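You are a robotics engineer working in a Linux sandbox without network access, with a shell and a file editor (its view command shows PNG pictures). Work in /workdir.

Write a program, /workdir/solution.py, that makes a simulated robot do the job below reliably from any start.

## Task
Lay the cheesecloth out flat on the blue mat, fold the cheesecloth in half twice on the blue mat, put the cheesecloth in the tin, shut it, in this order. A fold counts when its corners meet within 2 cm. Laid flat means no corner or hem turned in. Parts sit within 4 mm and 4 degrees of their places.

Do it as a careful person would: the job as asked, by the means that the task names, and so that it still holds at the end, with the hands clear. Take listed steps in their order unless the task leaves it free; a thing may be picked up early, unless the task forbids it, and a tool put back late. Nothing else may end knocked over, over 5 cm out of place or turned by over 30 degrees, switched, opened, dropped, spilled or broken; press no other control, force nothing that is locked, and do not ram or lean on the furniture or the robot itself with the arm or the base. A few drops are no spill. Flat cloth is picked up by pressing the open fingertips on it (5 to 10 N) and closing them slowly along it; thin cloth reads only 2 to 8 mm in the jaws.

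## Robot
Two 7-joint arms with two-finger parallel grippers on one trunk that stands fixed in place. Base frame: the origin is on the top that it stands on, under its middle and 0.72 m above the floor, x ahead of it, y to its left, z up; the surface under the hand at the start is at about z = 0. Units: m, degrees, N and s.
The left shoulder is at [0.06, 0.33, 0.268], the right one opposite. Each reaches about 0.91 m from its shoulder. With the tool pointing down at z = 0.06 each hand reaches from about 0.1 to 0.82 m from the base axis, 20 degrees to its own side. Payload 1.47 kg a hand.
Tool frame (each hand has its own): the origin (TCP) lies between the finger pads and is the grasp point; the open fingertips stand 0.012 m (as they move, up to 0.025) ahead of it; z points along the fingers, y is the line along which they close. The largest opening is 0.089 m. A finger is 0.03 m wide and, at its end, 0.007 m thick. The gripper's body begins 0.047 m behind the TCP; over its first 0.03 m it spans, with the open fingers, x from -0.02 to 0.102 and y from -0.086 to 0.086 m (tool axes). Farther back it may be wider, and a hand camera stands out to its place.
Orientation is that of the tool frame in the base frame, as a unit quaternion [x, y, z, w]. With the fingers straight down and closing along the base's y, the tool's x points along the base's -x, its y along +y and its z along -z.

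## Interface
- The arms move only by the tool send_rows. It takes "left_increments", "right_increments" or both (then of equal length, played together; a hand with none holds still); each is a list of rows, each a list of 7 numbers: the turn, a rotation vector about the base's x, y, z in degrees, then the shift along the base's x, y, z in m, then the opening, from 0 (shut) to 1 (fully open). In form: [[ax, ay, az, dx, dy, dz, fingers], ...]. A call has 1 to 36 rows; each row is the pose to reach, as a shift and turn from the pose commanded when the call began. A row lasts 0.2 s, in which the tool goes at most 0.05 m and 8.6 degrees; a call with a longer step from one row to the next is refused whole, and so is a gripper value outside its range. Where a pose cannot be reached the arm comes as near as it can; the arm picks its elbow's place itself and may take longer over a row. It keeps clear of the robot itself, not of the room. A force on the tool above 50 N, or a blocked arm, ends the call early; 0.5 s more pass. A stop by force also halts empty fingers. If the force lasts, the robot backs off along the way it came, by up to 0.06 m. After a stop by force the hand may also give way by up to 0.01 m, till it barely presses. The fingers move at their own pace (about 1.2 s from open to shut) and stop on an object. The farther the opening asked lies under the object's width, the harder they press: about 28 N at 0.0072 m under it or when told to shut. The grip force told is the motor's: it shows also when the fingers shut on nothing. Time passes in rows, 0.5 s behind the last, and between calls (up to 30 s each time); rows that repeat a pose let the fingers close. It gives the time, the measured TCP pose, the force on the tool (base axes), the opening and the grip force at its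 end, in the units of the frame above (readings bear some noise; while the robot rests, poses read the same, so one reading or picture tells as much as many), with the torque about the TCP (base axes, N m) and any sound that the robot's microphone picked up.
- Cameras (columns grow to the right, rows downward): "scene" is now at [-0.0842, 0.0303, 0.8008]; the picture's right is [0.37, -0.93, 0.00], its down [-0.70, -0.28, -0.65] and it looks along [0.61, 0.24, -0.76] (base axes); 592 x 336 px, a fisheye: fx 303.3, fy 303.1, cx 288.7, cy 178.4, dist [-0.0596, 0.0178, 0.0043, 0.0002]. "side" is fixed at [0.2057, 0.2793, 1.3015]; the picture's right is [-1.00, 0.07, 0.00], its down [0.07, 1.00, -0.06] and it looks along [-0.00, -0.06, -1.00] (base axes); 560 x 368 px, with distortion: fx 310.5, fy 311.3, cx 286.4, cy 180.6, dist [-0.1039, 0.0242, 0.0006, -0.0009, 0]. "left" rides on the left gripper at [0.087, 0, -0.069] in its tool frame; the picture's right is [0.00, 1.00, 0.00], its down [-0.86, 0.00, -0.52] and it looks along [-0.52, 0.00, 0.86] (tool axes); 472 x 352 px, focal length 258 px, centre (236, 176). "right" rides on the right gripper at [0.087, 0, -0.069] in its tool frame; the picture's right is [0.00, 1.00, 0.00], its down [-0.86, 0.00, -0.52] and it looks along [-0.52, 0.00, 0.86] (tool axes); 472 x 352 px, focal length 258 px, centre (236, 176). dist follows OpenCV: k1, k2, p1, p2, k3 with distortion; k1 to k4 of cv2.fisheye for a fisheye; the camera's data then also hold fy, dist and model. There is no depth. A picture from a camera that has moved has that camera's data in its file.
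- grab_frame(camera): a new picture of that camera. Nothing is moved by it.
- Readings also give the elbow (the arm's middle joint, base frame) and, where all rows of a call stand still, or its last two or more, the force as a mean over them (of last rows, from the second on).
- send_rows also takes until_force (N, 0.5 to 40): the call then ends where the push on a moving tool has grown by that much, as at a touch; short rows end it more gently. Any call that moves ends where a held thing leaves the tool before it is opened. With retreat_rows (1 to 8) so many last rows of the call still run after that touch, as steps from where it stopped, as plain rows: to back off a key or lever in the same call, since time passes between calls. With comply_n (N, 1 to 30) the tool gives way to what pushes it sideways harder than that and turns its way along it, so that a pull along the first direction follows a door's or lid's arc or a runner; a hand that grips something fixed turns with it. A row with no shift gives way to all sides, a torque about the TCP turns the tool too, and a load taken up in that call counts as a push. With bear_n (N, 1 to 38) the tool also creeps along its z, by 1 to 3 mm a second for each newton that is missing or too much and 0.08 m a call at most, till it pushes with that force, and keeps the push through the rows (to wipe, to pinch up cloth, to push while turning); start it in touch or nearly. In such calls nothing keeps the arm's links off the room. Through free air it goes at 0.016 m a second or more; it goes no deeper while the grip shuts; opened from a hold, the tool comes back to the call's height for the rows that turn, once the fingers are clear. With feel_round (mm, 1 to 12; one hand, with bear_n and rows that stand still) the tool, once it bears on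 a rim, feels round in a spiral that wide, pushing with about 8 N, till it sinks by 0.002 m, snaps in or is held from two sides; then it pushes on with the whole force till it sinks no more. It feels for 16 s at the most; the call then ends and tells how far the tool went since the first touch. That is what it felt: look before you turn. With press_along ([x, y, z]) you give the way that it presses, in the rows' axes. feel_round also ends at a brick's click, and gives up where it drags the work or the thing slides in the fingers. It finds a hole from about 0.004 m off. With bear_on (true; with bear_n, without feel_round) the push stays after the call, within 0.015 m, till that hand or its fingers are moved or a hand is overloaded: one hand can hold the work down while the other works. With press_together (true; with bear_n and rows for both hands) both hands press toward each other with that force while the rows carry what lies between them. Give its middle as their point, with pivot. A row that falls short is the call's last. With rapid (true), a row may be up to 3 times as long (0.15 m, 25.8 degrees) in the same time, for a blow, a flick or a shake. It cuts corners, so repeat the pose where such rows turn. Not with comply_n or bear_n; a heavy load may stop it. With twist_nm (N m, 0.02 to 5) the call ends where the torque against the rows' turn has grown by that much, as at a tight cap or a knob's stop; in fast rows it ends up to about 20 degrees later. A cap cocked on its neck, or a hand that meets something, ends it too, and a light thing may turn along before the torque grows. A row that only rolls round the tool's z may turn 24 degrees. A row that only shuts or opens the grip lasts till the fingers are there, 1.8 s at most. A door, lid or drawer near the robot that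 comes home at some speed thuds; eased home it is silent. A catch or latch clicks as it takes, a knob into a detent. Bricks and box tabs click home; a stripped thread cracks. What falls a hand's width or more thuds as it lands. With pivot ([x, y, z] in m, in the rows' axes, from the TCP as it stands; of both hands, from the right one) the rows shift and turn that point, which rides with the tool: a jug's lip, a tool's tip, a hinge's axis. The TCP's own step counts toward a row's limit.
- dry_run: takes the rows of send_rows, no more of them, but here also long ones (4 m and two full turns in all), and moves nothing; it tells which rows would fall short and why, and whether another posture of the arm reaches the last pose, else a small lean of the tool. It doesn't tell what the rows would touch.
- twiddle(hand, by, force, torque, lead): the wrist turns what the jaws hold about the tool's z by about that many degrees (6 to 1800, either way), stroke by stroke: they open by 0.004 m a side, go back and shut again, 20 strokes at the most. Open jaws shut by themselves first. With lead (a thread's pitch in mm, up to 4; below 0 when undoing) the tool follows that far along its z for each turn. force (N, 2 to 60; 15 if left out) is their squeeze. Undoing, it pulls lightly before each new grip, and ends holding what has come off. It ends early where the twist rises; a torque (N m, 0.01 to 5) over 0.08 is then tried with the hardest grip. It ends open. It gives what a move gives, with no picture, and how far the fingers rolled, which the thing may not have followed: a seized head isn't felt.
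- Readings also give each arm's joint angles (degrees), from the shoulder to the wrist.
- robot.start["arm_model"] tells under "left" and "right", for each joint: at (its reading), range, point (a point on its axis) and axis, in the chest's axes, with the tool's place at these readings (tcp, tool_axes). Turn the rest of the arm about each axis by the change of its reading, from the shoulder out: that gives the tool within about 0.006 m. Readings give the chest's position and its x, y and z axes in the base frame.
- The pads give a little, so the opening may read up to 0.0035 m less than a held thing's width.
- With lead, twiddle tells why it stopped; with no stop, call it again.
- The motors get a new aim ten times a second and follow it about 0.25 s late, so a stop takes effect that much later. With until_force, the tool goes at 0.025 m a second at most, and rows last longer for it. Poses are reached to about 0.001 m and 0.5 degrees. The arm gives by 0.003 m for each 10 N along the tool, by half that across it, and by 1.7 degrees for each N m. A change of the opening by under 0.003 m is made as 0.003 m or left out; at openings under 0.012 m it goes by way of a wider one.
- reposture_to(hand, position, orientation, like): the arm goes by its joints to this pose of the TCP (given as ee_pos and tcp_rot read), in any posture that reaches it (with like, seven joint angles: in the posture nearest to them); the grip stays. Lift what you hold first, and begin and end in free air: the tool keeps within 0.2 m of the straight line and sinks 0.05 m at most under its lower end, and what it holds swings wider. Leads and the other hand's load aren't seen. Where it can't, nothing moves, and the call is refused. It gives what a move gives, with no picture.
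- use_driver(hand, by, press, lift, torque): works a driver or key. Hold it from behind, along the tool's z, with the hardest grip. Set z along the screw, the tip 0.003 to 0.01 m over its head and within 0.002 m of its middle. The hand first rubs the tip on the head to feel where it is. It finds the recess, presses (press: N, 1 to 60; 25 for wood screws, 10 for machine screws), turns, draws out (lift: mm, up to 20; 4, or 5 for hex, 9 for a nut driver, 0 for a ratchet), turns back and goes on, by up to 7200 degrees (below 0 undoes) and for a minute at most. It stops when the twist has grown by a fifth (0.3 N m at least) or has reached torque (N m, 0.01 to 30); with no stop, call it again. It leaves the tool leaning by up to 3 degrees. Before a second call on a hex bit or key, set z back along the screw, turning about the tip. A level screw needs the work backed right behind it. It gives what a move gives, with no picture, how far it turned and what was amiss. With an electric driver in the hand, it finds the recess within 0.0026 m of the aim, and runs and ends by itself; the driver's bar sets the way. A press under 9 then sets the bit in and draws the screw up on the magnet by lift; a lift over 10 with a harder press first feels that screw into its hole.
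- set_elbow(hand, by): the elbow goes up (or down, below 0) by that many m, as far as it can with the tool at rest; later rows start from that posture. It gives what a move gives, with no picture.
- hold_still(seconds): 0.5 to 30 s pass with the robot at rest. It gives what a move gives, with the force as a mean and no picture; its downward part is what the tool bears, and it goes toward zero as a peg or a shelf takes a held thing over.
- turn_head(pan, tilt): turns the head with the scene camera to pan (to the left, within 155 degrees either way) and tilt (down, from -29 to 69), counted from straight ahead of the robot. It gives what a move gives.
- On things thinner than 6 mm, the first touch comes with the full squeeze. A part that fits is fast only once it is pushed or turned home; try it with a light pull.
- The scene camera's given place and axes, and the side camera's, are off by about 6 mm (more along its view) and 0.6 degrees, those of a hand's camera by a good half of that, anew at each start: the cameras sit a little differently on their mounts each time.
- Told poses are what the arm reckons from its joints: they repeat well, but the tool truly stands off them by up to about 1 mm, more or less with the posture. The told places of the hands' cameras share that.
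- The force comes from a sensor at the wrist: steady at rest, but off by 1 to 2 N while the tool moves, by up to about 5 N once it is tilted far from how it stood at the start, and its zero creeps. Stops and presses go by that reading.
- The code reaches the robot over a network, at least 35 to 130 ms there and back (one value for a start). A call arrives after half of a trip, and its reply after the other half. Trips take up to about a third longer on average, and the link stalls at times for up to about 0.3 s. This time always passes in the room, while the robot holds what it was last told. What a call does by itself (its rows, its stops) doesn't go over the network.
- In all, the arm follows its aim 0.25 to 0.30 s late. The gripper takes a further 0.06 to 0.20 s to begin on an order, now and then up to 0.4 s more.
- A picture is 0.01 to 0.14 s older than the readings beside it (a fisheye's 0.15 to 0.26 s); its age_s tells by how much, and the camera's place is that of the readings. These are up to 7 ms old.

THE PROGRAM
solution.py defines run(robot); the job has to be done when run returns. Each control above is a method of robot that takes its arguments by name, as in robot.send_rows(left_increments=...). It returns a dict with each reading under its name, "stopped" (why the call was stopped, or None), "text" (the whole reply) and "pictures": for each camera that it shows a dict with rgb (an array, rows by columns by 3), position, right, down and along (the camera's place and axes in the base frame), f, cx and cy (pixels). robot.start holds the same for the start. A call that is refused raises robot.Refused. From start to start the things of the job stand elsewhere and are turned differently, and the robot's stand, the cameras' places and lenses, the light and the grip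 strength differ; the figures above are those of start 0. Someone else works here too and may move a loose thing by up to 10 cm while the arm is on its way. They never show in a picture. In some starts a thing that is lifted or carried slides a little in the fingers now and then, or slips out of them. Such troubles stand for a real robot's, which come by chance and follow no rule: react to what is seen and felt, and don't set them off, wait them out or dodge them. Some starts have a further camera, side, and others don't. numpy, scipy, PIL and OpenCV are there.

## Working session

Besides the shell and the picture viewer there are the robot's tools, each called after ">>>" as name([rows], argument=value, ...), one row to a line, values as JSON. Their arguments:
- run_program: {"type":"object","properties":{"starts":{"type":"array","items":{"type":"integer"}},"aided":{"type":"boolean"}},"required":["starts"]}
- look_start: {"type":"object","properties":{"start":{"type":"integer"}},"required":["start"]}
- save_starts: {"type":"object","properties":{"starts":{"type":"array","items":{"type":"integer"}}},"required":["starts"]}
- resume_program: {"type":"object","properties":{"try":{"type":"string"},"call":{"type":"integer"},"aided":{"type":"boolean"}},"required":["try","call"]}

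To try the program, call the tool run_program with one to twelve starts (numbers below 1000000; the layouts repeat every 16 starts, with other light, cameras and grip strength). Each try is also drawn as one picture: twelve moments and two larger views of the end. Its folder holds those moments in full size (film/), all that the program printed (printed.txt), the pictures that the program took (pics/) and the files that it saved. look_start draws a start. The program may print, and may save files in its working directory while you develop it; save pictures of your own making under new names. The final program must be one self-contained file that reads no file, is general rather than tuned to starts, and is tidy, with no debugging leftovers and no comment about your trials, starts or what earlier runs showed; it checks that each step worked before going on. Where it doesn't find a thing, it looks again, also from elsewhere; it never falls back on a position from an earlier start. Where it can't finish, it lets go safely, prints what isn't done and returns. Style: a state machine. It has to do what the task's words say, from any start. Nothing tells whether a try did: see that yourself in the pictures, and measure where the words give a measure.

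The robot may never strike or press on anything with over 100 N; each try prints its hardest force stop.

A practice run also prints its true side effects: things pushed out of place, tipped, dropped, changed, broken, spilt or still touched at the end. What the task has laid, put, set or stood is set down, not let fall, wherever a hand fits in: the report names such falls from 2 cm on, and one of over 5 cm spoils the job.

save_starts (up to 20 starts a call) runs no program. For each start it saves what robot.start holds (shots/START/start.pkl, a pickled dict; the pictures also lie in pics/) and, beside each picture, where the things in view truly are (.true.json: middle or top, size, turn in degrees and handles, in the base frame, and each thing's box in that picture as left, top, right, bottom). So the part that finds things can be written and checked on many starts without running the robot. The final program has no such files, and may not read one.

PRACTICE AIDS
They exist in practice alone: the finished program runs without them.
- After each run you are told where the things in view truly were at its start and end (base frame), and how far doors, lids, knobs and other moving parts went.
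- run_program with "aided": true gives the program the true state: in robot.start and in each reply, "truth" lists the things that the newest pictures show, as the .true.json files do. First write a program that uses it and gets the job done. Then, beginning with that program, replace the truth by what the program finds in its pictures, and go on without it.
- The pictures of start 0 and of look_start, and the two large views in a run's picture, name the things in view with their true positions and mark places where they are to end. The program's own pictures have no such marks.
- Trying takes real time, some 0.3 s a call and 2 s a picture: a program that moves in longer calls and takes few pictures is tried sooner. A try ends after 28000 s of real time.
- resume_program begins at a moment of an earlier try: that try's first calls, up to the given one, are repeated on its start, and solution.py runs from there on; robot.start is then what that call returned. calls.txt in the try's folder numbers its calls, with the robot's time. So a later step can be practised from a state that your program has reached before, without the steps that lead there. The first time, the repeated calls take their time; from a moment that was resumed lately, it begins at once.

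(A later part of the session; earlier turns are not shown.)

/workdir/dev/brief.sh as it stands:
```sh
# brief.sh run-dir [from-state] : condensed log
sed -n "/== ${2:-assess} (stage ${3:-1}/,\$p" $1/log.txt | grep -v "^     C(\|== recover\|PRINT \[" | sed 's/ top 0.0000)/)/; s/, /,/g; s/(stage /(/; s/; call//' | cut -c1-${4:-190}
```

>>> run_program(starts=[221,222,223,224,225,226,227,228,229,230,231,232], aided=true)

```text
start 221: the program ran to its end; ended at 805 s after 358 calls; force stops 0; side effects: none; picture: runs/049_start221/film.png
truly, at the start (base frame, m): cheesecloth middle [0.237, -0.185, 0.018], its own corners [[0.155, -0.244, 0.003], [0.156, -0.139, 0.001], [0.166, -0.095, 0.001], [0.389, -0.193, 0.002]], 36% lying open; blue mat top [0.275, 0.15, 0.003], turned 90.0 degrees; tin top [0.352, 0.49, 0.004], turned 90.0 degrees; tin lid middle [0.044, 0.563, 0.02], turned 48.0 degrees
truly, at the end (base frame, m): cheesecloth middle [0.321, 0.464, 0.025], its own corners [[0.401, 0.542, 0.008], [0.356, 0.479, 0.005], [0.386, 0.545, 0.005], [0.388, 0.542, 0.008]], 19% lying open; blue mat top [0.275, 0.15, 0.003], turned 90.0 degrees; tin top [0.352, 0.49, 0.004], turned 90.0 degrees; tin lid middle [0.044, 0.563, 0.02], turned 48.0 degrees; tin middle [0.352, 0.49, 0.025], turned 90.0 degrees
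fold_twice: the edge has rolled up
fold_twice: the right hand fell short of [ 0.33 -0.01  0.13]
fold_twice: the edge has rolled up
assess: the cloth does not lie as it should
take_trailing_corner: the cloth has not opened out
take_trailing_corner: the cloth has not opened out
take_trailing_corner: the cloth has not opened out
check_stowed: the packet does not lie folded in the tin
['check_stowed'] 2314

start 222: the program ran to its end; ended at 283 s after 139 calls; force stops 0; side effects: none; picture: runs/049_start222/film.png
truly, at the start (base frame, m): cheesecloth middle [0.354, -0.195, 0.018], its own corners [[0.252, -0.19, 0.001], [0.313, -0.118, 0.001], [0.398, -0.07, 0.008], [0.459, -0.304, 0.002]], 37% lying open; blue mat top [0.325, 0.15, 0.003], turned 90.0 degrees; tin top [0.402, 0.49, 0.004], turned 90.0 degrees; tin lid middle [0.092, 0.561, 0.02], turned -90.0 degrees
truly, at the end (base frame, m): cheesecloth middle [0.384, 0.471, 0.008], its own corners [[0.45, 0.54, 0.005], [0.451, 0.546, 0.005], [0.458, 0.545, 0.013], [0.461, 0.523, 0.01]], 27% lying open; blue mat top [0.325, 0.15, 0.003], turned 90.0 degrees; tin top [0.402, 0.49, 0.004], turned 90.0 degrees; tin lid middle [0.092, 0.561, 0.02], turned -90.0 degrees; tin middle [0.402, 0.49, 0.025], turned 90.0 degrees
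fold_twice: the edge has rolled up
['check_stowed'] 848

start 223: the program ran to its end; ended at 500 s after 234 calls; force stops 0; side effects: none; picture: runs/049_start223/film.png
truly, at the start (base frame, m): cheesecloth middle [0.226, -0.141, 0.019], its own corners [[0.14, -0.136, 0.003], [0.178, -0.038, 0.001], [0.241, -0.032, 0.001], [0.311, -0.211, 0.001]], 27% lying open; blue mat top [0.275, 0.25, 0.003], turned 90.0 degrees; tin top [0.352, 0.59, 0.004], turned 90.0 degrees; tin lid middle [0.039, 0.626, 0.02], turned -162.0 degrees; tin middle [0.352, 0.59, 0.025], turned 90.0 degrees
truly, at the end (base frame, m): cheesecloth middle [0.291, 0.241, 0.005], its own corners [[0.426, 0.402, 0.006], [0.167, 0.356, 0.004], [0.154, 0.086, 0.004], [0.444, 0.108, 0.004]], 97% lying open; blue mat top [0.275, 0.25, 0.003], turned 90.0 degrees; tin top [0.352, 0.59, 0.004], turned 90.0 degrees; tin lid middle [0.039, 0.626, 0.02], turned -162.0 degrees; tin middle [0.352, 0.59, 0.025], turned 90.0 degrees
take_trailing_corner: the corner was missed
assess: the cloth does not lie as it should
take_side_corner: the cloth has not opened out
mend: stopped in row 3 (left hand): the arm was blocked (arm near the robot's body); the commanded pose is now the measured one
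['mend'] 1613

start 224: the program ran to its end; ended at 301 s after 153 calls; force stops 0; side effects: none; picture: runs/049_start224/film.png
truly, at the start (base frame, m): cheesecloth middle [0.357, -0.159, 0.017], its own corners [[0.275, -0.187, 0.003], [0.284, -0.099, 0.001], [0.316, -0.063, 0.001], [0.497, -0.163, 0.002]], 32% lying open; blue mat top [0.325, 0.2, 0.003], turned 90.0 degrees; tin top [0.402, 0.54, 0.004], turned 90.0 degrees; tin lid middle [0.073, 0.624, 0.02], turned 43.0 degrees
truly, at the end (base frame, m): cheesecloth middle [0.385, 0.527, 0.008], its own corners [[0.457, 0.589, 0.005], [0.452, 0.596, 0.005], [0.459, 0.594, 0.013], [0.465, 0.584, 0.01]], 27% lying open; blue mat top [0.325, 0.2, 0.003], turned 90.0 degrees; tin top [0.402, 0.54, 0.004], turned 90.0 degrees; tin lid middle [0.401, 0.541, 0.058], turned 90.0 degrees; tin middle [0.402, 0.54, 0.025], turned 90.0 degrees
stow: the edge has rolled up
The cloth lies folded in the shut tin.
['check_shut'] 947

start 225: the program ran to its end; ended at 452 s after 213 calls; force stops 0; side effects: none; picture: runs/049_start225/film.png
truly, at the start (base frame, m): cheesecloth middle [0.208, -0.137, 0.018], its own corners [[0.127, -0.19, 0.001], [0.116, -0.099, 0.001], [0.158, -0.024, 0.002], [0.363, -0.167, 0.001]], 37% lying open; blue mat top [0.225, 0.25, 0.003], turned 90.0 degrees; tin top [0.302, 0.59, 0.004], turned 90.0 degrees; tin lid middle [0.008, 0.719, 0.02], turned -37.0 degrees; tin middle [0.302, 0.59, 0.025], turned 90.0 degrees
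truly, at the end (base frame, m): cheesecloth middle [0.282, 0.568, 0.008], its own corners [[0.351, 0.647, 0.009], [0.349, 0.636, 0.01], [0.348, 0.635, 0.005], [0.35, 0.646, 0.007]], 27% lying open; blue mat top [0.225, 0.25, 0.003], turned 90.0 degrees; tin top [0.302, 0.59, 0.004], turned 90.0 degrees; tin lid middle [0.008, 0.719, 0.02], turned -37.0 degrees; tin middle [0.302, 0.59, 0.025], turned 90.0 degrees
assess: the cloth does not lie as it should
['check_stowed'] 1316

start 226: the program ran to its end; ended at 417 s after 175 calls; force stops 0; side effects: none; picture: runs/049_start226/film.png
truly, at the start (base frame, m): cheesecloth middle [0.231, -0.187, 0.016], its own corners [[0.134, -0.193, 0.004], [0.153, -0.105, 0.001], [0.207, -0.071, 0.001], [0.358, -0.258, 0.002]], 36% lying open; blue mat top [0.275, 0.25, 0.003], turned 90.0 degrees; tin top [0.352, 0.59, 0.004], turned 90.0 degrees; tin lid middle [0.025, 0.634, 0.02], turned 78.0 degrees; tin middle [0.352, 0.59, 0.025], turned 90.0 degrees
truly, at the end (base frame, m): cheesecloth middle [0.25, 0.24, 0.008], its own corners [[0.154, 0.103, 0.004], [0.175, 0.304, 0.005], [0.438, 0.318, 0.004], [0.152, 0.365, 0.006]], 51% lying open; blue mat top [0.275, 0.25, 0.003], turned 90.0 degrees; tin top [0.352, 0.59, 0.004], turned 90.0 degrees; tin lid middle [0.025, 0.634, 0.02], turned 78.0 degrees; tin middle [0.352, 0.59, 0.025], turned 90.0 degrees
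lay: the hands do not hold the ends of one hem
assess: the cloth does not lie as it should
['assess'] 1518

start 227: the program ran to its end; ended at 440 s after 209 calls; force stops 0; side effects: strain cloth is still touched; picture: runs/049_start227/film.png
truly, at the start (base frame, m): cheesecloth middle [0.307, -0.122, 0.019], its own corners [[0.234, -0.184, 0.001], [0.236, -0.085, 0.001], [0.239, -0.028, 0.008], [0.46, -0.141, 0.002]], 37% lying open; blue mat top [0.275, 0.25, 0.003], turned 90.0 degrees; tin top [0.352, 0.59, 0.004], turned 90.0 degrees; tin lid middle [0.002, 0.628, 0.02], turned 73.0 degrees; tin middle [0.352, 0.59, 0.025], turned 90.0 degrees
truly, at the end (base frame, m): cheesecloth middle [0.336, 0.291, 0.013], its own corners [[0.342, 0.385, 0.014], [0.345, 0.368, 0.036], [0.341, 0.363, 0.022], [0.347, 0.369, 0.028]], 25% lying open; blue mat top [0.275, 0.25, 0.003], turned 90.0 degrees; tin top [0.352, 0.59, 0.004], turned 90.0 degrees; tin lid middle [0.002, 0.628, 0.02], turned 73.0 degrees; tin middle [0.352, 0.59, 0.025], turned 90.0 degrees
fold_twice: the edge has rolled up
assess: the cloth does not lie as it should
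assess: the cloth does not lie as it should
take_trailing_corner: the cloth has not opened out
['take_trailing_corner'] 1370

start 228: the program ran to its end; ended at 576 s after 278 calls; force stops 0; side effects: none; picture: runs/049_start228/film.png
truly, at the start (base frame, m): cheesecloth middle [0.307, -0.13, 0.018], its own corners [[0.217, -0.14, 0.001], [0.213, -0.053, 0.001], [0.297, -0.019, 0.001], [0.443, -0.204, 0.001]], 36% lying open; blue mat top [0.325, 0.25, 0.003], turned 90.0 degrees; tin top [0.402, 0.59, 0.004], turned 90.0 degrees; tin lid middle [-0.012, 0.582, 0.02], turned 94.0 degrees; tin middle [0.402, 0.59, 0.025], turned 90.0 degrees
truly, at the end (base frame, m): cheesecloth middle [0.353, 0.213, 0.006], its own corners [[0.492, 0.105, 0.004], [0.217, 0.081, 0.012], [0.219, 0.363, 0.004], [0.506, 0.342, 0.009]], 89% lying open; blue mat top [0.325, 0.25, 0.003], turned 90.0 degrees; tin top [0.402, 0.59, 0.004], turned 90.0 degrees; tin lid middle [-0.012, 0.582, 0.02], turned 94.0 degrees; tin middle [0.402, 0.59, 0.025], turned 90.0 degrees
fold_twice: the edge has rolled up
stow: the edge has rolled up
stow: the edge has rolled up
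stow: the edge has rolled up
assess: the cloth does not lie as it should
assess: the cloth does not lie as it should
['assess'] 1822

start 229: the program ran to its end; ended at 469 s after 216 calls; force stops 0; side effects: none; picture: runs/049_start229/film.png
truly, at the start (base frame, m): cheesecloth middle [0.374, -0.121, 0.015], its own corners [[0.289, -0.143, 0.009], [0.271, -0.061, 0.001], [0.341, -0.014, 0.001], [0.516, -0.134, 0.012]], 34% lying open; blue mat top [0.325, 0.25, 0.003], turned 90.0 degrees; tin top [0.402, 0.59, 0.004], turned 90.0 degrees; tin lid middle [0.088, 0.622, 0.02], turned 164.0 degrees; tin middle [0.402, 0.59, 0.025], turned 90.0 degrees
truly, at the end (base frame, m): cheesecloth middle [0.315, 0.186, 0.005], its own corners [[0.444, 0.032, 0.01], [0.2, 0.07, 0.019], [0.182, 0.342, 0.004], [0.473, 0.314, 0.01]], 94% lying open; blue mat top [0.325, 0.25, 0.003], turned 90.0 degrees; tin top [0.402, 0.59, 0.004], turned 90.0 degrees; tin lid middle [0.088, 0.622, 0.02], turned 164.0 degrees; tin middle [0.402, 0.59, 0.025], turned 90.0 degrees
assess: the cloth does not lie as it should
take_trailing_corner: the corner was missed
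assess: the cloth does not lie as it should
['assess'] 1524

start 230: the program ran to its end; ended at 402 s after 202 calls; force stops 0; side effects: none; picture: runs/049_start230/film.png
truly, at the start (base frame, m): cheesecloth middle [0.391, -0.155, 0.019], its own corners [[0.297, -0.158, 0.002], [0.332, -0.068, 0.001], [0.385, -0.034, 0.001], [0.516, -0.242, 0.001]], 36% lying open; blue mat top [0.325, 0.2, 0.003], turned 90.0 degrees; tin top [0.402, 0.54, 0.004], turned 90.0 degrees; tin lid middle [0.097, 0.535, 0.02], turned 104.0 degrees
truly, at the end (base frame, m): cheesecloth middle [0.385, 0.526, 0.01], its own corners [[0.452, 0.572, 0.005], [0.453, 0.591, 0.005], [0.453, 0.603, 0.007], [0.455, 0.59, 0.008]], 26% lying open; blue mat top [0.325, 0.2, 0.003], turned 90.0 degrees; tin top [0.402, 0.54, 0.004], turned 90.0 degrees; tin lid middle [0.097, 0.535, 0.02], turned 104.0 degrees; tin middle [0.402, 0.54, 0.025], turned 90.0 degrees
fold_twice: the edge has rolled up
stow: the edge has rolled up
stow: the edge has rolled up
stow: the edge has rolled up
stow: the edge has rolled up
stow: the edge has rolled up
['check_stowed'] 1073

start 231: the program ran to its end; ended at 308 s after 164 calls; force stops 0; side effects: none; picture: runs/049_start231/film.png
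truly, at the start (base frame, m): cheesecloth middle [0.321, -0.179, 0.015], its own corners [[0.231, -0.191, 0.003], [0.227, -0.106, 0.001], [0.303, -0.061, 0.001], [0.462, -0.235, 0.001]], 35% lying open; blue mat top [0.275, 0.25, 0.003], turned 90.0 degrees; tin top [0.352, 0.59, 0.004], turned 90.0 degrees; tin lid middle [0.025, 0.585, 0.02], turned 125.0 degrees; tin middle [0.352, 0.59, 0.025], turned 90.0 degrees
truly, at the end (base frame, m): cheesecloth middle [0.333, 0.579, 0.009], its own corners [[0.408, 0.64, 0.008], [0.402, 0.653, 0.009], [0.403, 0.651, 0.015], [0.402, 0.64, 0.014]], 27% lying open; blue mat top [0.275, 0.25, 0.003], turned 90.0 degrees; tin top [0.352, 0.59, 0.004], turned 90.0 degrees; tin lid middle [0.025, 0.585, 0.02], turned 125.0 degrees; tin middle [0.352, 0.59, 0.025], turned 90.0 degrees
stow: the edge has rolled up
stow: the edge has rolled up
stow: the edge has rolled up
['check_stowed'] 913

start 232: the program ran to its end; ended at 507 s after 241 calls; force stops 0; side effects: none; picture: runs/049_start232/film.png
truly, at the start (base frame, m): cheesecloth middle [0.25, -0.138, 0.018], its own corners [[0.164, -0.156, 0.007], [0.151, -0.079, 0.001], [0.219, -0.029, 0.001], [0.396, -0.193, 0.001]], 36% lying open; blue mat top [0.275, 0.25, 0.003], turned 90.0 degrees; tin top [0.352, 0.59, 0.004], turned 90.0 degrees; tin lid middle [0.004, 0.611, 0.02], turned -128.0 degrees; tin middle [0.352, 0.59, 0.025], turned 90.0 degrees
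truly, at the end (base frame, m): cheesecloth middle [0.406, 0.364, 0.009], its own corners [[0.464, 0.441, 0.004], [0.46, 0.405, 0.031], [0.439, 0.442, 0.006], [0.447, 0.443, 0.004]], 26% lying open; blue mat top [0.275, 0.25, 0.003], turned 90.0 degrees; tin top [0.352, 0.59, 0.004], turned 90.0 degrees; tin lid middle [0.004, 0.611, 0.02], turned -128.0 degrees; tin middle [0.352, 0.59, 0.025], turned 90.0 degrees
assess: the cloth does not lie as it should
assess: the cloth does not lie as it should
['assess'] 1447
```

```bash
cd /workdir; for d in runs/049_start22[1-6]; do echo "=== $d"; grep -E "^RES|^PRINT|== (lay|mend|fold|stow)|assess own|crease|  B\(|span" $d/log.txt | awk '/== lay/{p=1} p' | grep -v "^RES carry" | sed -E -e 's/hand \[[^]]*\] \[[^]]* (0\.[0-9]+) *\]/z\1/' -e 's/ -?[0-9.]+ \[[^]]*\]$//' -e 's/^RES //' -e 's/, /,/g' -e 's/ top 0.0000//' -e 's/ sides.*//' | cut -c1-150 | awk '/PRINT assess/{n++} n<1' | head -42; done
```

```text
=== runs/049_start221
115.1 == lay (stage 0; call 49)
     span 0.213
140.0 pic 12 assess own [[0.148,0.264,0.008],[0.442,0.271,0.01],[0.446,-0.023,0.009],[0.165,-0.013,0.004]] open 0.99 top 0.014
     B([0.2984 0.121 ] yaw 0.9 0.3033 x 0.2965) fill 0.967 sight 1.00
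     crease 0.000 blunt 0.015
140.0 == fold_once (stage 1; call 61)
     span 0.279
freed z0.004 [[7,-4,7],[11,-299,4],[-10,-285,2]] 2D 299 3D 299 g 0.0488 0.0488
179.4 pic 13 assess own [[0.438,0.278,0.004],[0.445,0.274,0.011],[0.449,-0.021,0.008],[0.428,-0.007,0.006]] open 0.5 top 0.019
     B([0.3752 0.1259] yaw 90.2 0.3070 x 0.1556) fill 0.954 sight 1.00
     crease 0.000 blunt 0.009
strip z0.004 [[7,-4,7],[11,-299,4],[-10,-285,2]] 2D 299 3D 299 g 0.0889 0.0889
179.4 == fold_twice (stage 2; call 78)
     B([0.3672 0.1017] yaw 89.7 0.2500 x 0.1695) fill 0.698 sight 0.50
rub lr z0.004 [[8,-4,8],[13,-267,5],[-10,-264,13]] 2D 267 3D 267 g 0.0064 0.0103
freed z0.004 [[7,-4,8],[12,-285,3],[-14,-275,9]] 2D 285 3D 285 g 0.0488 0.0488
PRINT fold_twice: the edge has rolled up
207.3 pic 15 assess own [[0.438,0.274,0.004],[0.445,0.27,0.012],[0.45,-0.011,0.007],[0.424,-0.001,0.013]] open 0.5 top 0.018
     B([0.3752 0.1269] yaw 90.7 0.2982 x 0.1558) fill 0.953 sight 1.00
     crease 0.000 blunt 0.010
strip z0.004 [[7,-4,8],[12,-285,3],[-14,-275,9]] 2D 285 3D 285 g 0.0889 0.0889
207.3 == fold_twice (stage 2; call 93)
PRINT fold_twice: the right hand fell short of [ 0.33 -0.01  0.13]
229.9 pic 16 assess own [[0.438,0.274,0.004],[0.445,0.27,0.012],[0.45,-0.011,0.007],[0.424,-0.001,0.013]] open 0.5 top 0.018
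     B([0.3759 0.1267] yaw 90.5 0.2981 x 0.1561) fill 0.951 sight 1.00
     crease 0.000 blunt 0.011
strip z0.004 [[7,-4,8],[12,-285,3],[-14,-275,9]] 2D 285 3D 285 g 0.0889 0.0889
229.9 == fold_twice (stage 2; call 104)
     B([0.3677 0.1089] yaw 90.7 0.2544 x 0.1684) fill 0.685 sight 0.50
rub lr z0.004 [[8,-4,8],[11,-256,7],[-13,-256,14]] 2D 256 3D 257 g 0.0048 0.0084
freed z0.004 [[8,-4,8],[12,-278,8],[-10,-272,13]] 2D 278 3D 278 g 0.0488 0.0493
PRINT fold_twice: the edge has rolled up
257.5 pic 18 assess own [[0.44,0.274,0.004],[0.448,0.27,0.012],[0.452,-0.004,0.012],[0.43,0.002,0.017]] open 0.48 top 0.026
     B([0.377  0.1291] yaw 90.5 0.2932 x 0.1563) fill 0.949 sight 1.00
     crease 0.000 blunt 0.010
strip z0.004 [[8,-4,8],[12,-278,8],[-10,-272,13]] 2D 278 3D 278 g 0.0889 0.0889
257.5 == fold_twice (stage 2; call 119)
     B([0.3697 0.113 ] yaw 91.2 0.2557 x 0.1683) fill 0.671 sight 0.50
rub lr z0.004 [[7,-5,8],[7,-246,11],[-17,-246,14]] 2D 247 3D 247 g 0.0048 0.0048
     B([0.3691 0.1918] yaw 91.0 0.1695 x 0.1679) fill 0.665 sight 0.66
presmooth z0.004 [[6,-3,3],[5,6,15],[-12,-9,6]] 2D 23 3D 24 g 0.0396 0.04
rub l z0.004 [[7,-3,0],[6,11,1],[-9,-7,2]] 2D 23 3D 23 g 0.0416 0.04
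=== runs/049_start222
103.5 == lay (stage 0; call 46)
     span 0.213
128.2 pic 12 assess own [[0.2,0.263,0.008],[0.493,0.28,0.004],[0.495,-0.013,0.012],[0.205,-0.015,0.004]] open 1.0 top 0.017
     B([0.3474 0.1297] yaw 1.0 0.3031 x 0.2963) fill 0.958 sight 1.00
     crease 0.000 blunt 0.014
128.2 == fold_once (stage 1; call 58)
     span 0.278
freed z0.004 [[6,-2,0],[5,-294,10],[-4,-299,0]] 2D 299 3D 299 g 0.0488 0.0484
169.2 pic 13 assess own [[0.446,0.276,0.004],[0.452,0.274,0.004],[0.451,-0.018,0.014],[0.442,-0.023,0.004]] open 0.51 top 0.019
     B([0.3764 0.1279] yaw 89.8 0.3060 x 0.1578) fill 0.959 sight 1.00
     crease 0.000 blunt 0.008
strip z0.004 [[6,-2,0],[5,-294,10],[-4,-299,0]] 2D 299 3D 299 g 0.0888 0.0884
169.2 == fold_twice (stage 2; call 75)
     B([0.3699 0.1038] yaw 89.1 0.2500 x 0.1718) fill 0.683 sight 0.49
rub lr z0.004 [[7,-2,0],[4,-264,16],[-6,-262,0]] 2D 264 3D 265 g 0.01 0.004
freed z0.004 [[7,-2,0],[2,-287,12],[-7,-288,0]] 2D 288 3D 288 g 0.0492 0.0484
PRINT fold_twice: the edge has rolled up
195.0 pic 15 assess own [[0.45,0.269,0.004],[0.457,0.267,0.004],[0.452,-0.018,0.016],[0.443,-0.019,0.004]] open 0.5 top 0.026
     B([0.3788 0.1268] yaw 89.2 0.2989 x 0.1575) fill 0.964 sight 1.00
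     crease 0.000 blunt 0.009
strip z0.004 [[7,-2,0],[2,-287,12],[-7,-288,0]] 2D 288 3D 288 g 0.0888 0.0884
195.0 == fold_twice (stage 2; call 90)
     B([0.3723 0.1029] yaw 89.0 0.2457 x 0.1688) fill 0.673 sight 0.49
rub lr z0.004 [[7,-2,0],[3,-251,14],[-7,-249,1]] 2D 251 3D 251 g 0.004 0.004
     B([0.3737 0.193 ] yaw 176.9 0.1759 x 0.1576) fill 0.642 sight 0.66
presmooth z0.004 [[7,-2,0],[7,2,14],[1,-14,17]] 2D 17 3D 22 g 0.04 0.0404
rub l z0.003 [[7,-1,1],[8,5,3],[4,-7,3]] 2D 13 3D 13 g 0.0416 0.0404
rub l z0.004 [[6,-2,0],[7,4,1],[4,-7,2]] 2D 11 3D 11 g 0.048 0.0404
folded z0.004 [[6,-2,0],[8,5,6],[4,-9,5]] 2D 15 3D 15 g 0.0412 0.0404
237.2 pic 19 assess own [[0.458,0.274,0.004],[0.464,0.272,0.004],[0.466,0.279,0.01],[0.462,0.265,0.009]] open 0.26 top 0.026
     B([0.394  0.2121] yaw 90.0 0.1580 x 0.1560) fill 0.945 sight 1.00
     crease 0.000 blunt 0.014
     crease 0.000 blunt 0.014
237.2 == stow (stage 3; call 116)
     B([0.39   0.2036] yaw 90.0 0.1670 x 0.1640) fill 0.858 sight 0.75
rub l z0.012 [[4,3,2],[5,7,10],[-3,-4,10]] 2D 14 3D 14 g 0.004 0.0888
freed z0.005 [[3,-2,0],[8,4,14],[8,-14,15]] 2D 18 3D 22 g 0.0708 0.0888
presmooth z0.005 [[3,-2,0],[8,4,14],[8,-14,15]] 2D 18 3D 22 g 0.0708 0.0888
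rub l z0.005 [[2,5,2],[6,1,13],[12,-16,6]] 2D 23 3D 24 g 0.0416 0.0888
rub l z0.005 [[2,6,2],[5,2,12],[11,-15,6]] 2D 23 3D 23 g 0.0428 0.0888
stowed z0.005 [[1,6,0],[8,5,8],[11,-17,5]] 2D 25 3D 26 g 0.0412 0.0888
     B([0.3824 0.4707] yaw 0.0 0.1510 x 0.1480) fill 0.969 sight 0.51
=== runs/049_start223
208.1 == lay (stage 0; call 98)
     span 0.213
229.5 pic 18 assess own [[0.149,0.36,0.011],[0.154,0.079,0.004],[0.446,0.081,0.004],[0.44,0.378,0.004]] open 0.98 top 0.019
     B([0.2982 0.2256] yaw 1.5 0.3025 x 0.2983) fill 0.954 sight 1.00
     crease 0.000 blunt 0.012
229.5 == fold_once (stage 1; call 109)
     span 0.266
freed z0.004 [[6,-298,0],[14,-300,0],[11,-5,0]] 2D 300 3D 300 g 0.0488 0.0488
269.4 pic 19 assess own [[0.433,0.386,0.004],[0.439,0.088,0.004],[0.447,0.086,0.004],[0.444,0.381,0.004]] open 0.52 top 0.019
     B([0.3714 0.233 ] yaw 89.3 0.3076 x 0.1582) fill 0.969 sight 1.00
     crease 0.000 blunt 0.011
strip z0.004 [[6,-298,0],[14,-300,0],[11,-5,0]] 2D 300 3D 300 g 0.0887 0.0887
269.4 == fold_twice (stage 2; call 126)
     B([0.3653 0.2087] yaw 88.7 0.2491 x 0.1698) fill 0.710 sight 0.50
rub lr z0.004 [[2,-265,-1],[14,-264,2],[10,-5,0]] 2D 265 3D 265 g 0.006 0.0048
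     B([0.3554 0.2965] yaw 179.6 0.1959 x 0.1724) fill 0.631 sight 0.64
presmooth z0.004 [[14,-34,21],[17,-6,17],[13,-5,0]] 2D 37 3D 42 g 0.0399 0.0396
rub l z0.003 [[0,-16,30],[19,0,1],[15,-5,0]] 2D 25 3D 38 g 0.0411 0.0396
rub l z0.003 [[4,-3,42],[14,-3,0],[13,-6,0]] 2D 14 3D 43 g 0.0449 0.0396
folded z0.004 [[21,-9,18],[13,-1,10],[11,-6,0]] 2D 23 3D 29 g 0.0405 0.0396
313.1 pic 23 assess own [[0.443,0.383,0.004],[0.464,0.374,0.022],[0.456,0.382,0.014],[0.454,0.377,0.004]] open 0.25 top 0.03
     B([0.3825 0.3203] yaw 172.5 0.1663 x 0.1546) fill 0.926 sight 1.00
     crease 0.036 blunt 0.015
     crease 0.036 blunt 0.015
=== runs/049_start224
102.8 == lay (stage 0; call 46)
     span 0.213
123.4 pic 12 assess own [[0.202,0.323,0.006],[0.495,0.325,0.004],[0.496,0.032,0.004],[0.201,0.031,0.004]] open 1.0 top 0.01
     B([0.3488 0.1776] yaw 0.2 0.2987 x 0.2942) fill 0.982 sight 1.00
     crease 0.000 blunt 0.006
123.4 == fold_once (stage 1; call 56)
     span 0.279
freed z0.004 [[5,-3,1],[8,-296,1],[0,-298,0]] 2D 298 3D 298 g 0.0486 0.0486
163.4 pic 13 assess own [[0.445,0.325,0.004],[0.45,0.322,0.005],[0.453,0.029,0.005],[0.445,0.027,0.004]] open 0.5 top 0.019
     B([0.3764 0.1743] yaw 89.8 0.3070 x 0.1578) fill 0.963 sight 1.00
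     crease 0.000 blunt 0.009
strip z0.004 [[5,-3,1],[8,-296,1],[0,-298,0]] 2D 298 3D 298 g 0.0889 0.0889
163.4 == fold_twice (stage 2; call 74)
     B([0.3697 0.1516] yaw 89.0 0.2540 x 0.1699) fill 0.693 sight 0.50
rub lr z0.004 [[6,-4,1],[8,-265,7],[0,-264,0]] 2D 265 3D 265 g 0.0072 0.0046
     B([0.3715 0.2441] yaw 90.0 0.1800 x 0.1690) fill 0.663 sight 0.64
presmooth z0.004 [[5,-2,2],[9,-4,13],[3,-11,16]] 2D 11 3D 20 g 0.0403 0.0403
rub l z0.003 [[5,-3,1],[10,-2,1],[6,-7,2]] 2D 10 3D 10 g 0.0414 0.0399
rub l z0.003 [[5,-3,1],[8,-3,1],[6,-7,2]] 2D 9 3D 9 g 0.0471 0.0399
folded z0.004 [[6,-2,2],[9,-1,4],[6,-7,5]] 2D 9 3D 10 g 0.0407 0.0399
207.7 pic 17 assess own [[0.457,0.329,0.004],[0.463,0.327,0.006],[0.466,0.328,0.008],[0.463,0.322,0.009]] open 0.26 top 0.023
     B([0.3891 0.2686] yaw 175.9 0.1574 x 0.1554) fill 0.938 sight 1.00
     crease 0.001 blunt 0.016
     crease 0.001 blunt 0.016
207.7 == stow (stage 3; call 100)
     B([0.3868 0.262 ] yaw 175.9 0.1626 x 0.1606) fill 0.871 sight 0.76
rub l z0.004 [[6,-2,2],[9,-1,4],[6,-7,5]] 2D 9 3D 10 g 0.0638 0.0889
freed z0.004 [[7,1,0],[3,-1,15],[3,-8,10]] 2D 10 3D 16 g 0.0711 0.0889
PRINT stow: the edge has rolled up
226.9 pic 20 assess own [[0.461,0.333,0.004],[0.468,0.334,0.004],[0.464,0.332,0.019],[0.464,0.325,0.014]] open 0.26 top 0.023
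     B([0.3893 0.267 ] yaw 177.6 0.1570 x 0.1568) fill 0.949 sight 1.00
     crease 0.000 blunt 0.011
     crease 0.000 blunt 0.011
226.9 == stow (stage 3; call 112)
     B([0.3857 0.2619] yaw 176.4 0.1628 x 0.1604) fill 0.884 sight 0.76
rub l z0.011 [[2,-1,-5],[8,5,7],[1,-3,10]] 2D 11 3D 15 g 0.0046 0.0889
freed z0.005 [[-4,7,0],[3,6,8],[5,-7,7]] 2D 17 3D 18 g 0.0707 0.0889
presmooth z0.005 [[-4,7,0],[3,6,8],[5,-7,7]] 2D 17 3D 18 g 0.0707 0.0889
rub l z0.005 [[-3,8,0],[3,6,8],[8,-5,7]] 2D 17 3D 18 g 0.0422 0.0889
rub l z0.005 [[-5,6,0],[0,3,9],[8,-5,7]] 2D 17 3D 18 g 0.0433 0.0889
stowed z0.005 [[-5,7,0],[2,5,8],[8,-5,5]] 2D 18 3D 18 g 0.0403 0.0889
     B([0.3818 0.5234] yaw 176.5 0.1542 x 0.1530) fill 0.949 sight 0.57
=== runs/049_start225
105.4 == lay (stage 0; call 46)
     span 0.213
133.6 pic 12 assess own [[0.121,0.43,0.007],[0.415,0.444,0.004],[0.418,0.148,0.008],[0.125,0.145,0.004]] open 0.98 top 0.017
     B([0.2737 0.2919] yaw 91.4 0.3030 x 0.3020) fill 0.947 sight 0.94
134.6 pic 13 assess own [[0.121,0.43,0.007],[0.415,0.444,0.004],[0.418,0.148,0.008],[0.125,0.145,0.004]] open 0.98 top 0.017
     B([0.2738 0.2919] yaw 91.4 0.3030 x 0.3020) fill 0.947 sight 0.94
     crease 0.000 blunt 0.011
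134.6 == fold_once (stage 1; call 60)
     span 0.266
freed z0.004 [[5,-3,1],[13,-298,6],[5,-298,0]] 2D 298 3D 298 g 0.0485 0.0492
174.5 pic 14 assess own [[0.385,0.384,0.004],[0.39,0.381,0.005],[0.398,0.086,0.01],[0.39,0.086,0.004]] open 0.52 top 0.018
     B([0.3193 0.2332] yaw 91.0 0.3062 x 0.1578) fill 0.964 sight 1.00
     crease 0.000 blunt 0.009
strip z0.004 [[5,-3,1],[13,-298,6],[5,-298,0]] 2D 298 3D 298 g 0.0884 0.0888
174.5 == fold_twice (stage 2; call 77)
     B([0.3145 0.2097] yaw 90.3 0.2532 x 0.1681) fill 0.698 sight 0.50
rub lr z0.004 [[5,-2,1],[10,-260,5],[3,-260,0]] 2D 260 3D 260 g 0.0067 0.0041
     B([0.3149 0.302 ] yaw 91.8 0.1770 x 0.1658) fill 0.652 sight 0.65
presmooth z0.004 [[5,-2,0],[5,-1,13],[0,-11,15]] 2D 11 3D 19 g 0.0403 0.0396
rub l z0.003 [[5,-2,1],[5,2,1],[1,-5,3]] 2D 8 3D 8 g 0.0411 0.0396
rub l z0.003 [[5,-3,1],[5,0,1],[2,-5,2]] 2D 6 3D 6 g 0.0437 0.0396
folded z0.004 [[5,-3,0],[5,0,7],[5,-4,8]] 2D 6 3D 10 g 0.0396 0.0396
217.1 pic 18 assess own [[0.392,0.38,0.004],[0.397,0.377,0.004],[0.397,0.38,0.011],[0.397,0.376,0.012]] open 0.27 top 0.025
     B([0.3181 0.3137] yaw 177.4 0.1668 x 0.1539) fill 0.918 sight 1.00
=== runs/049_start226
277.8 == lay (stage 0; call 116)
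     span 0.187
PRINT lay: the hands do not hold the ends of one hem
295.5 pic 17 assess own [[0.325,0.282,0.012],[0.312,0.3,0.004],[0.322,0.044,0.002],[0.336,0.059,0.026]] open 0.38 top 0.047
     B([0.3655 0.1788] yaw 94.5 0.2706 x 0.1432) fill 0.898 sight 1.00
     B([ 0.3392 -0.1223] yaw 101.3 0.3059 x 0.1245) fill 0.526 sight 0.67
     span 0.285
     B([0.343  0.1866] yaw 67.7 0.2840 x 0.1663) fill 0.601 sight 0.92
     span 0.338
     B([ 0.4385 -0.0419] yaw 134.3 0.2565 x 0.1647) fill 0.712 sight 0.57
393.9 == lay (stage 0; call 164)
     span 0.213
417.0 pic 21 assess own [[0.154,0.103,0.004],[0.175,0.304,0.005],[0.438,0.318,0.004],[0.152,0.365,0.006]] open 0.51 top 0.032
     B([0.2784 0.2099] yaw 173.5 0.2934 x 0.2812) fill 0.531 sight 1.00
```

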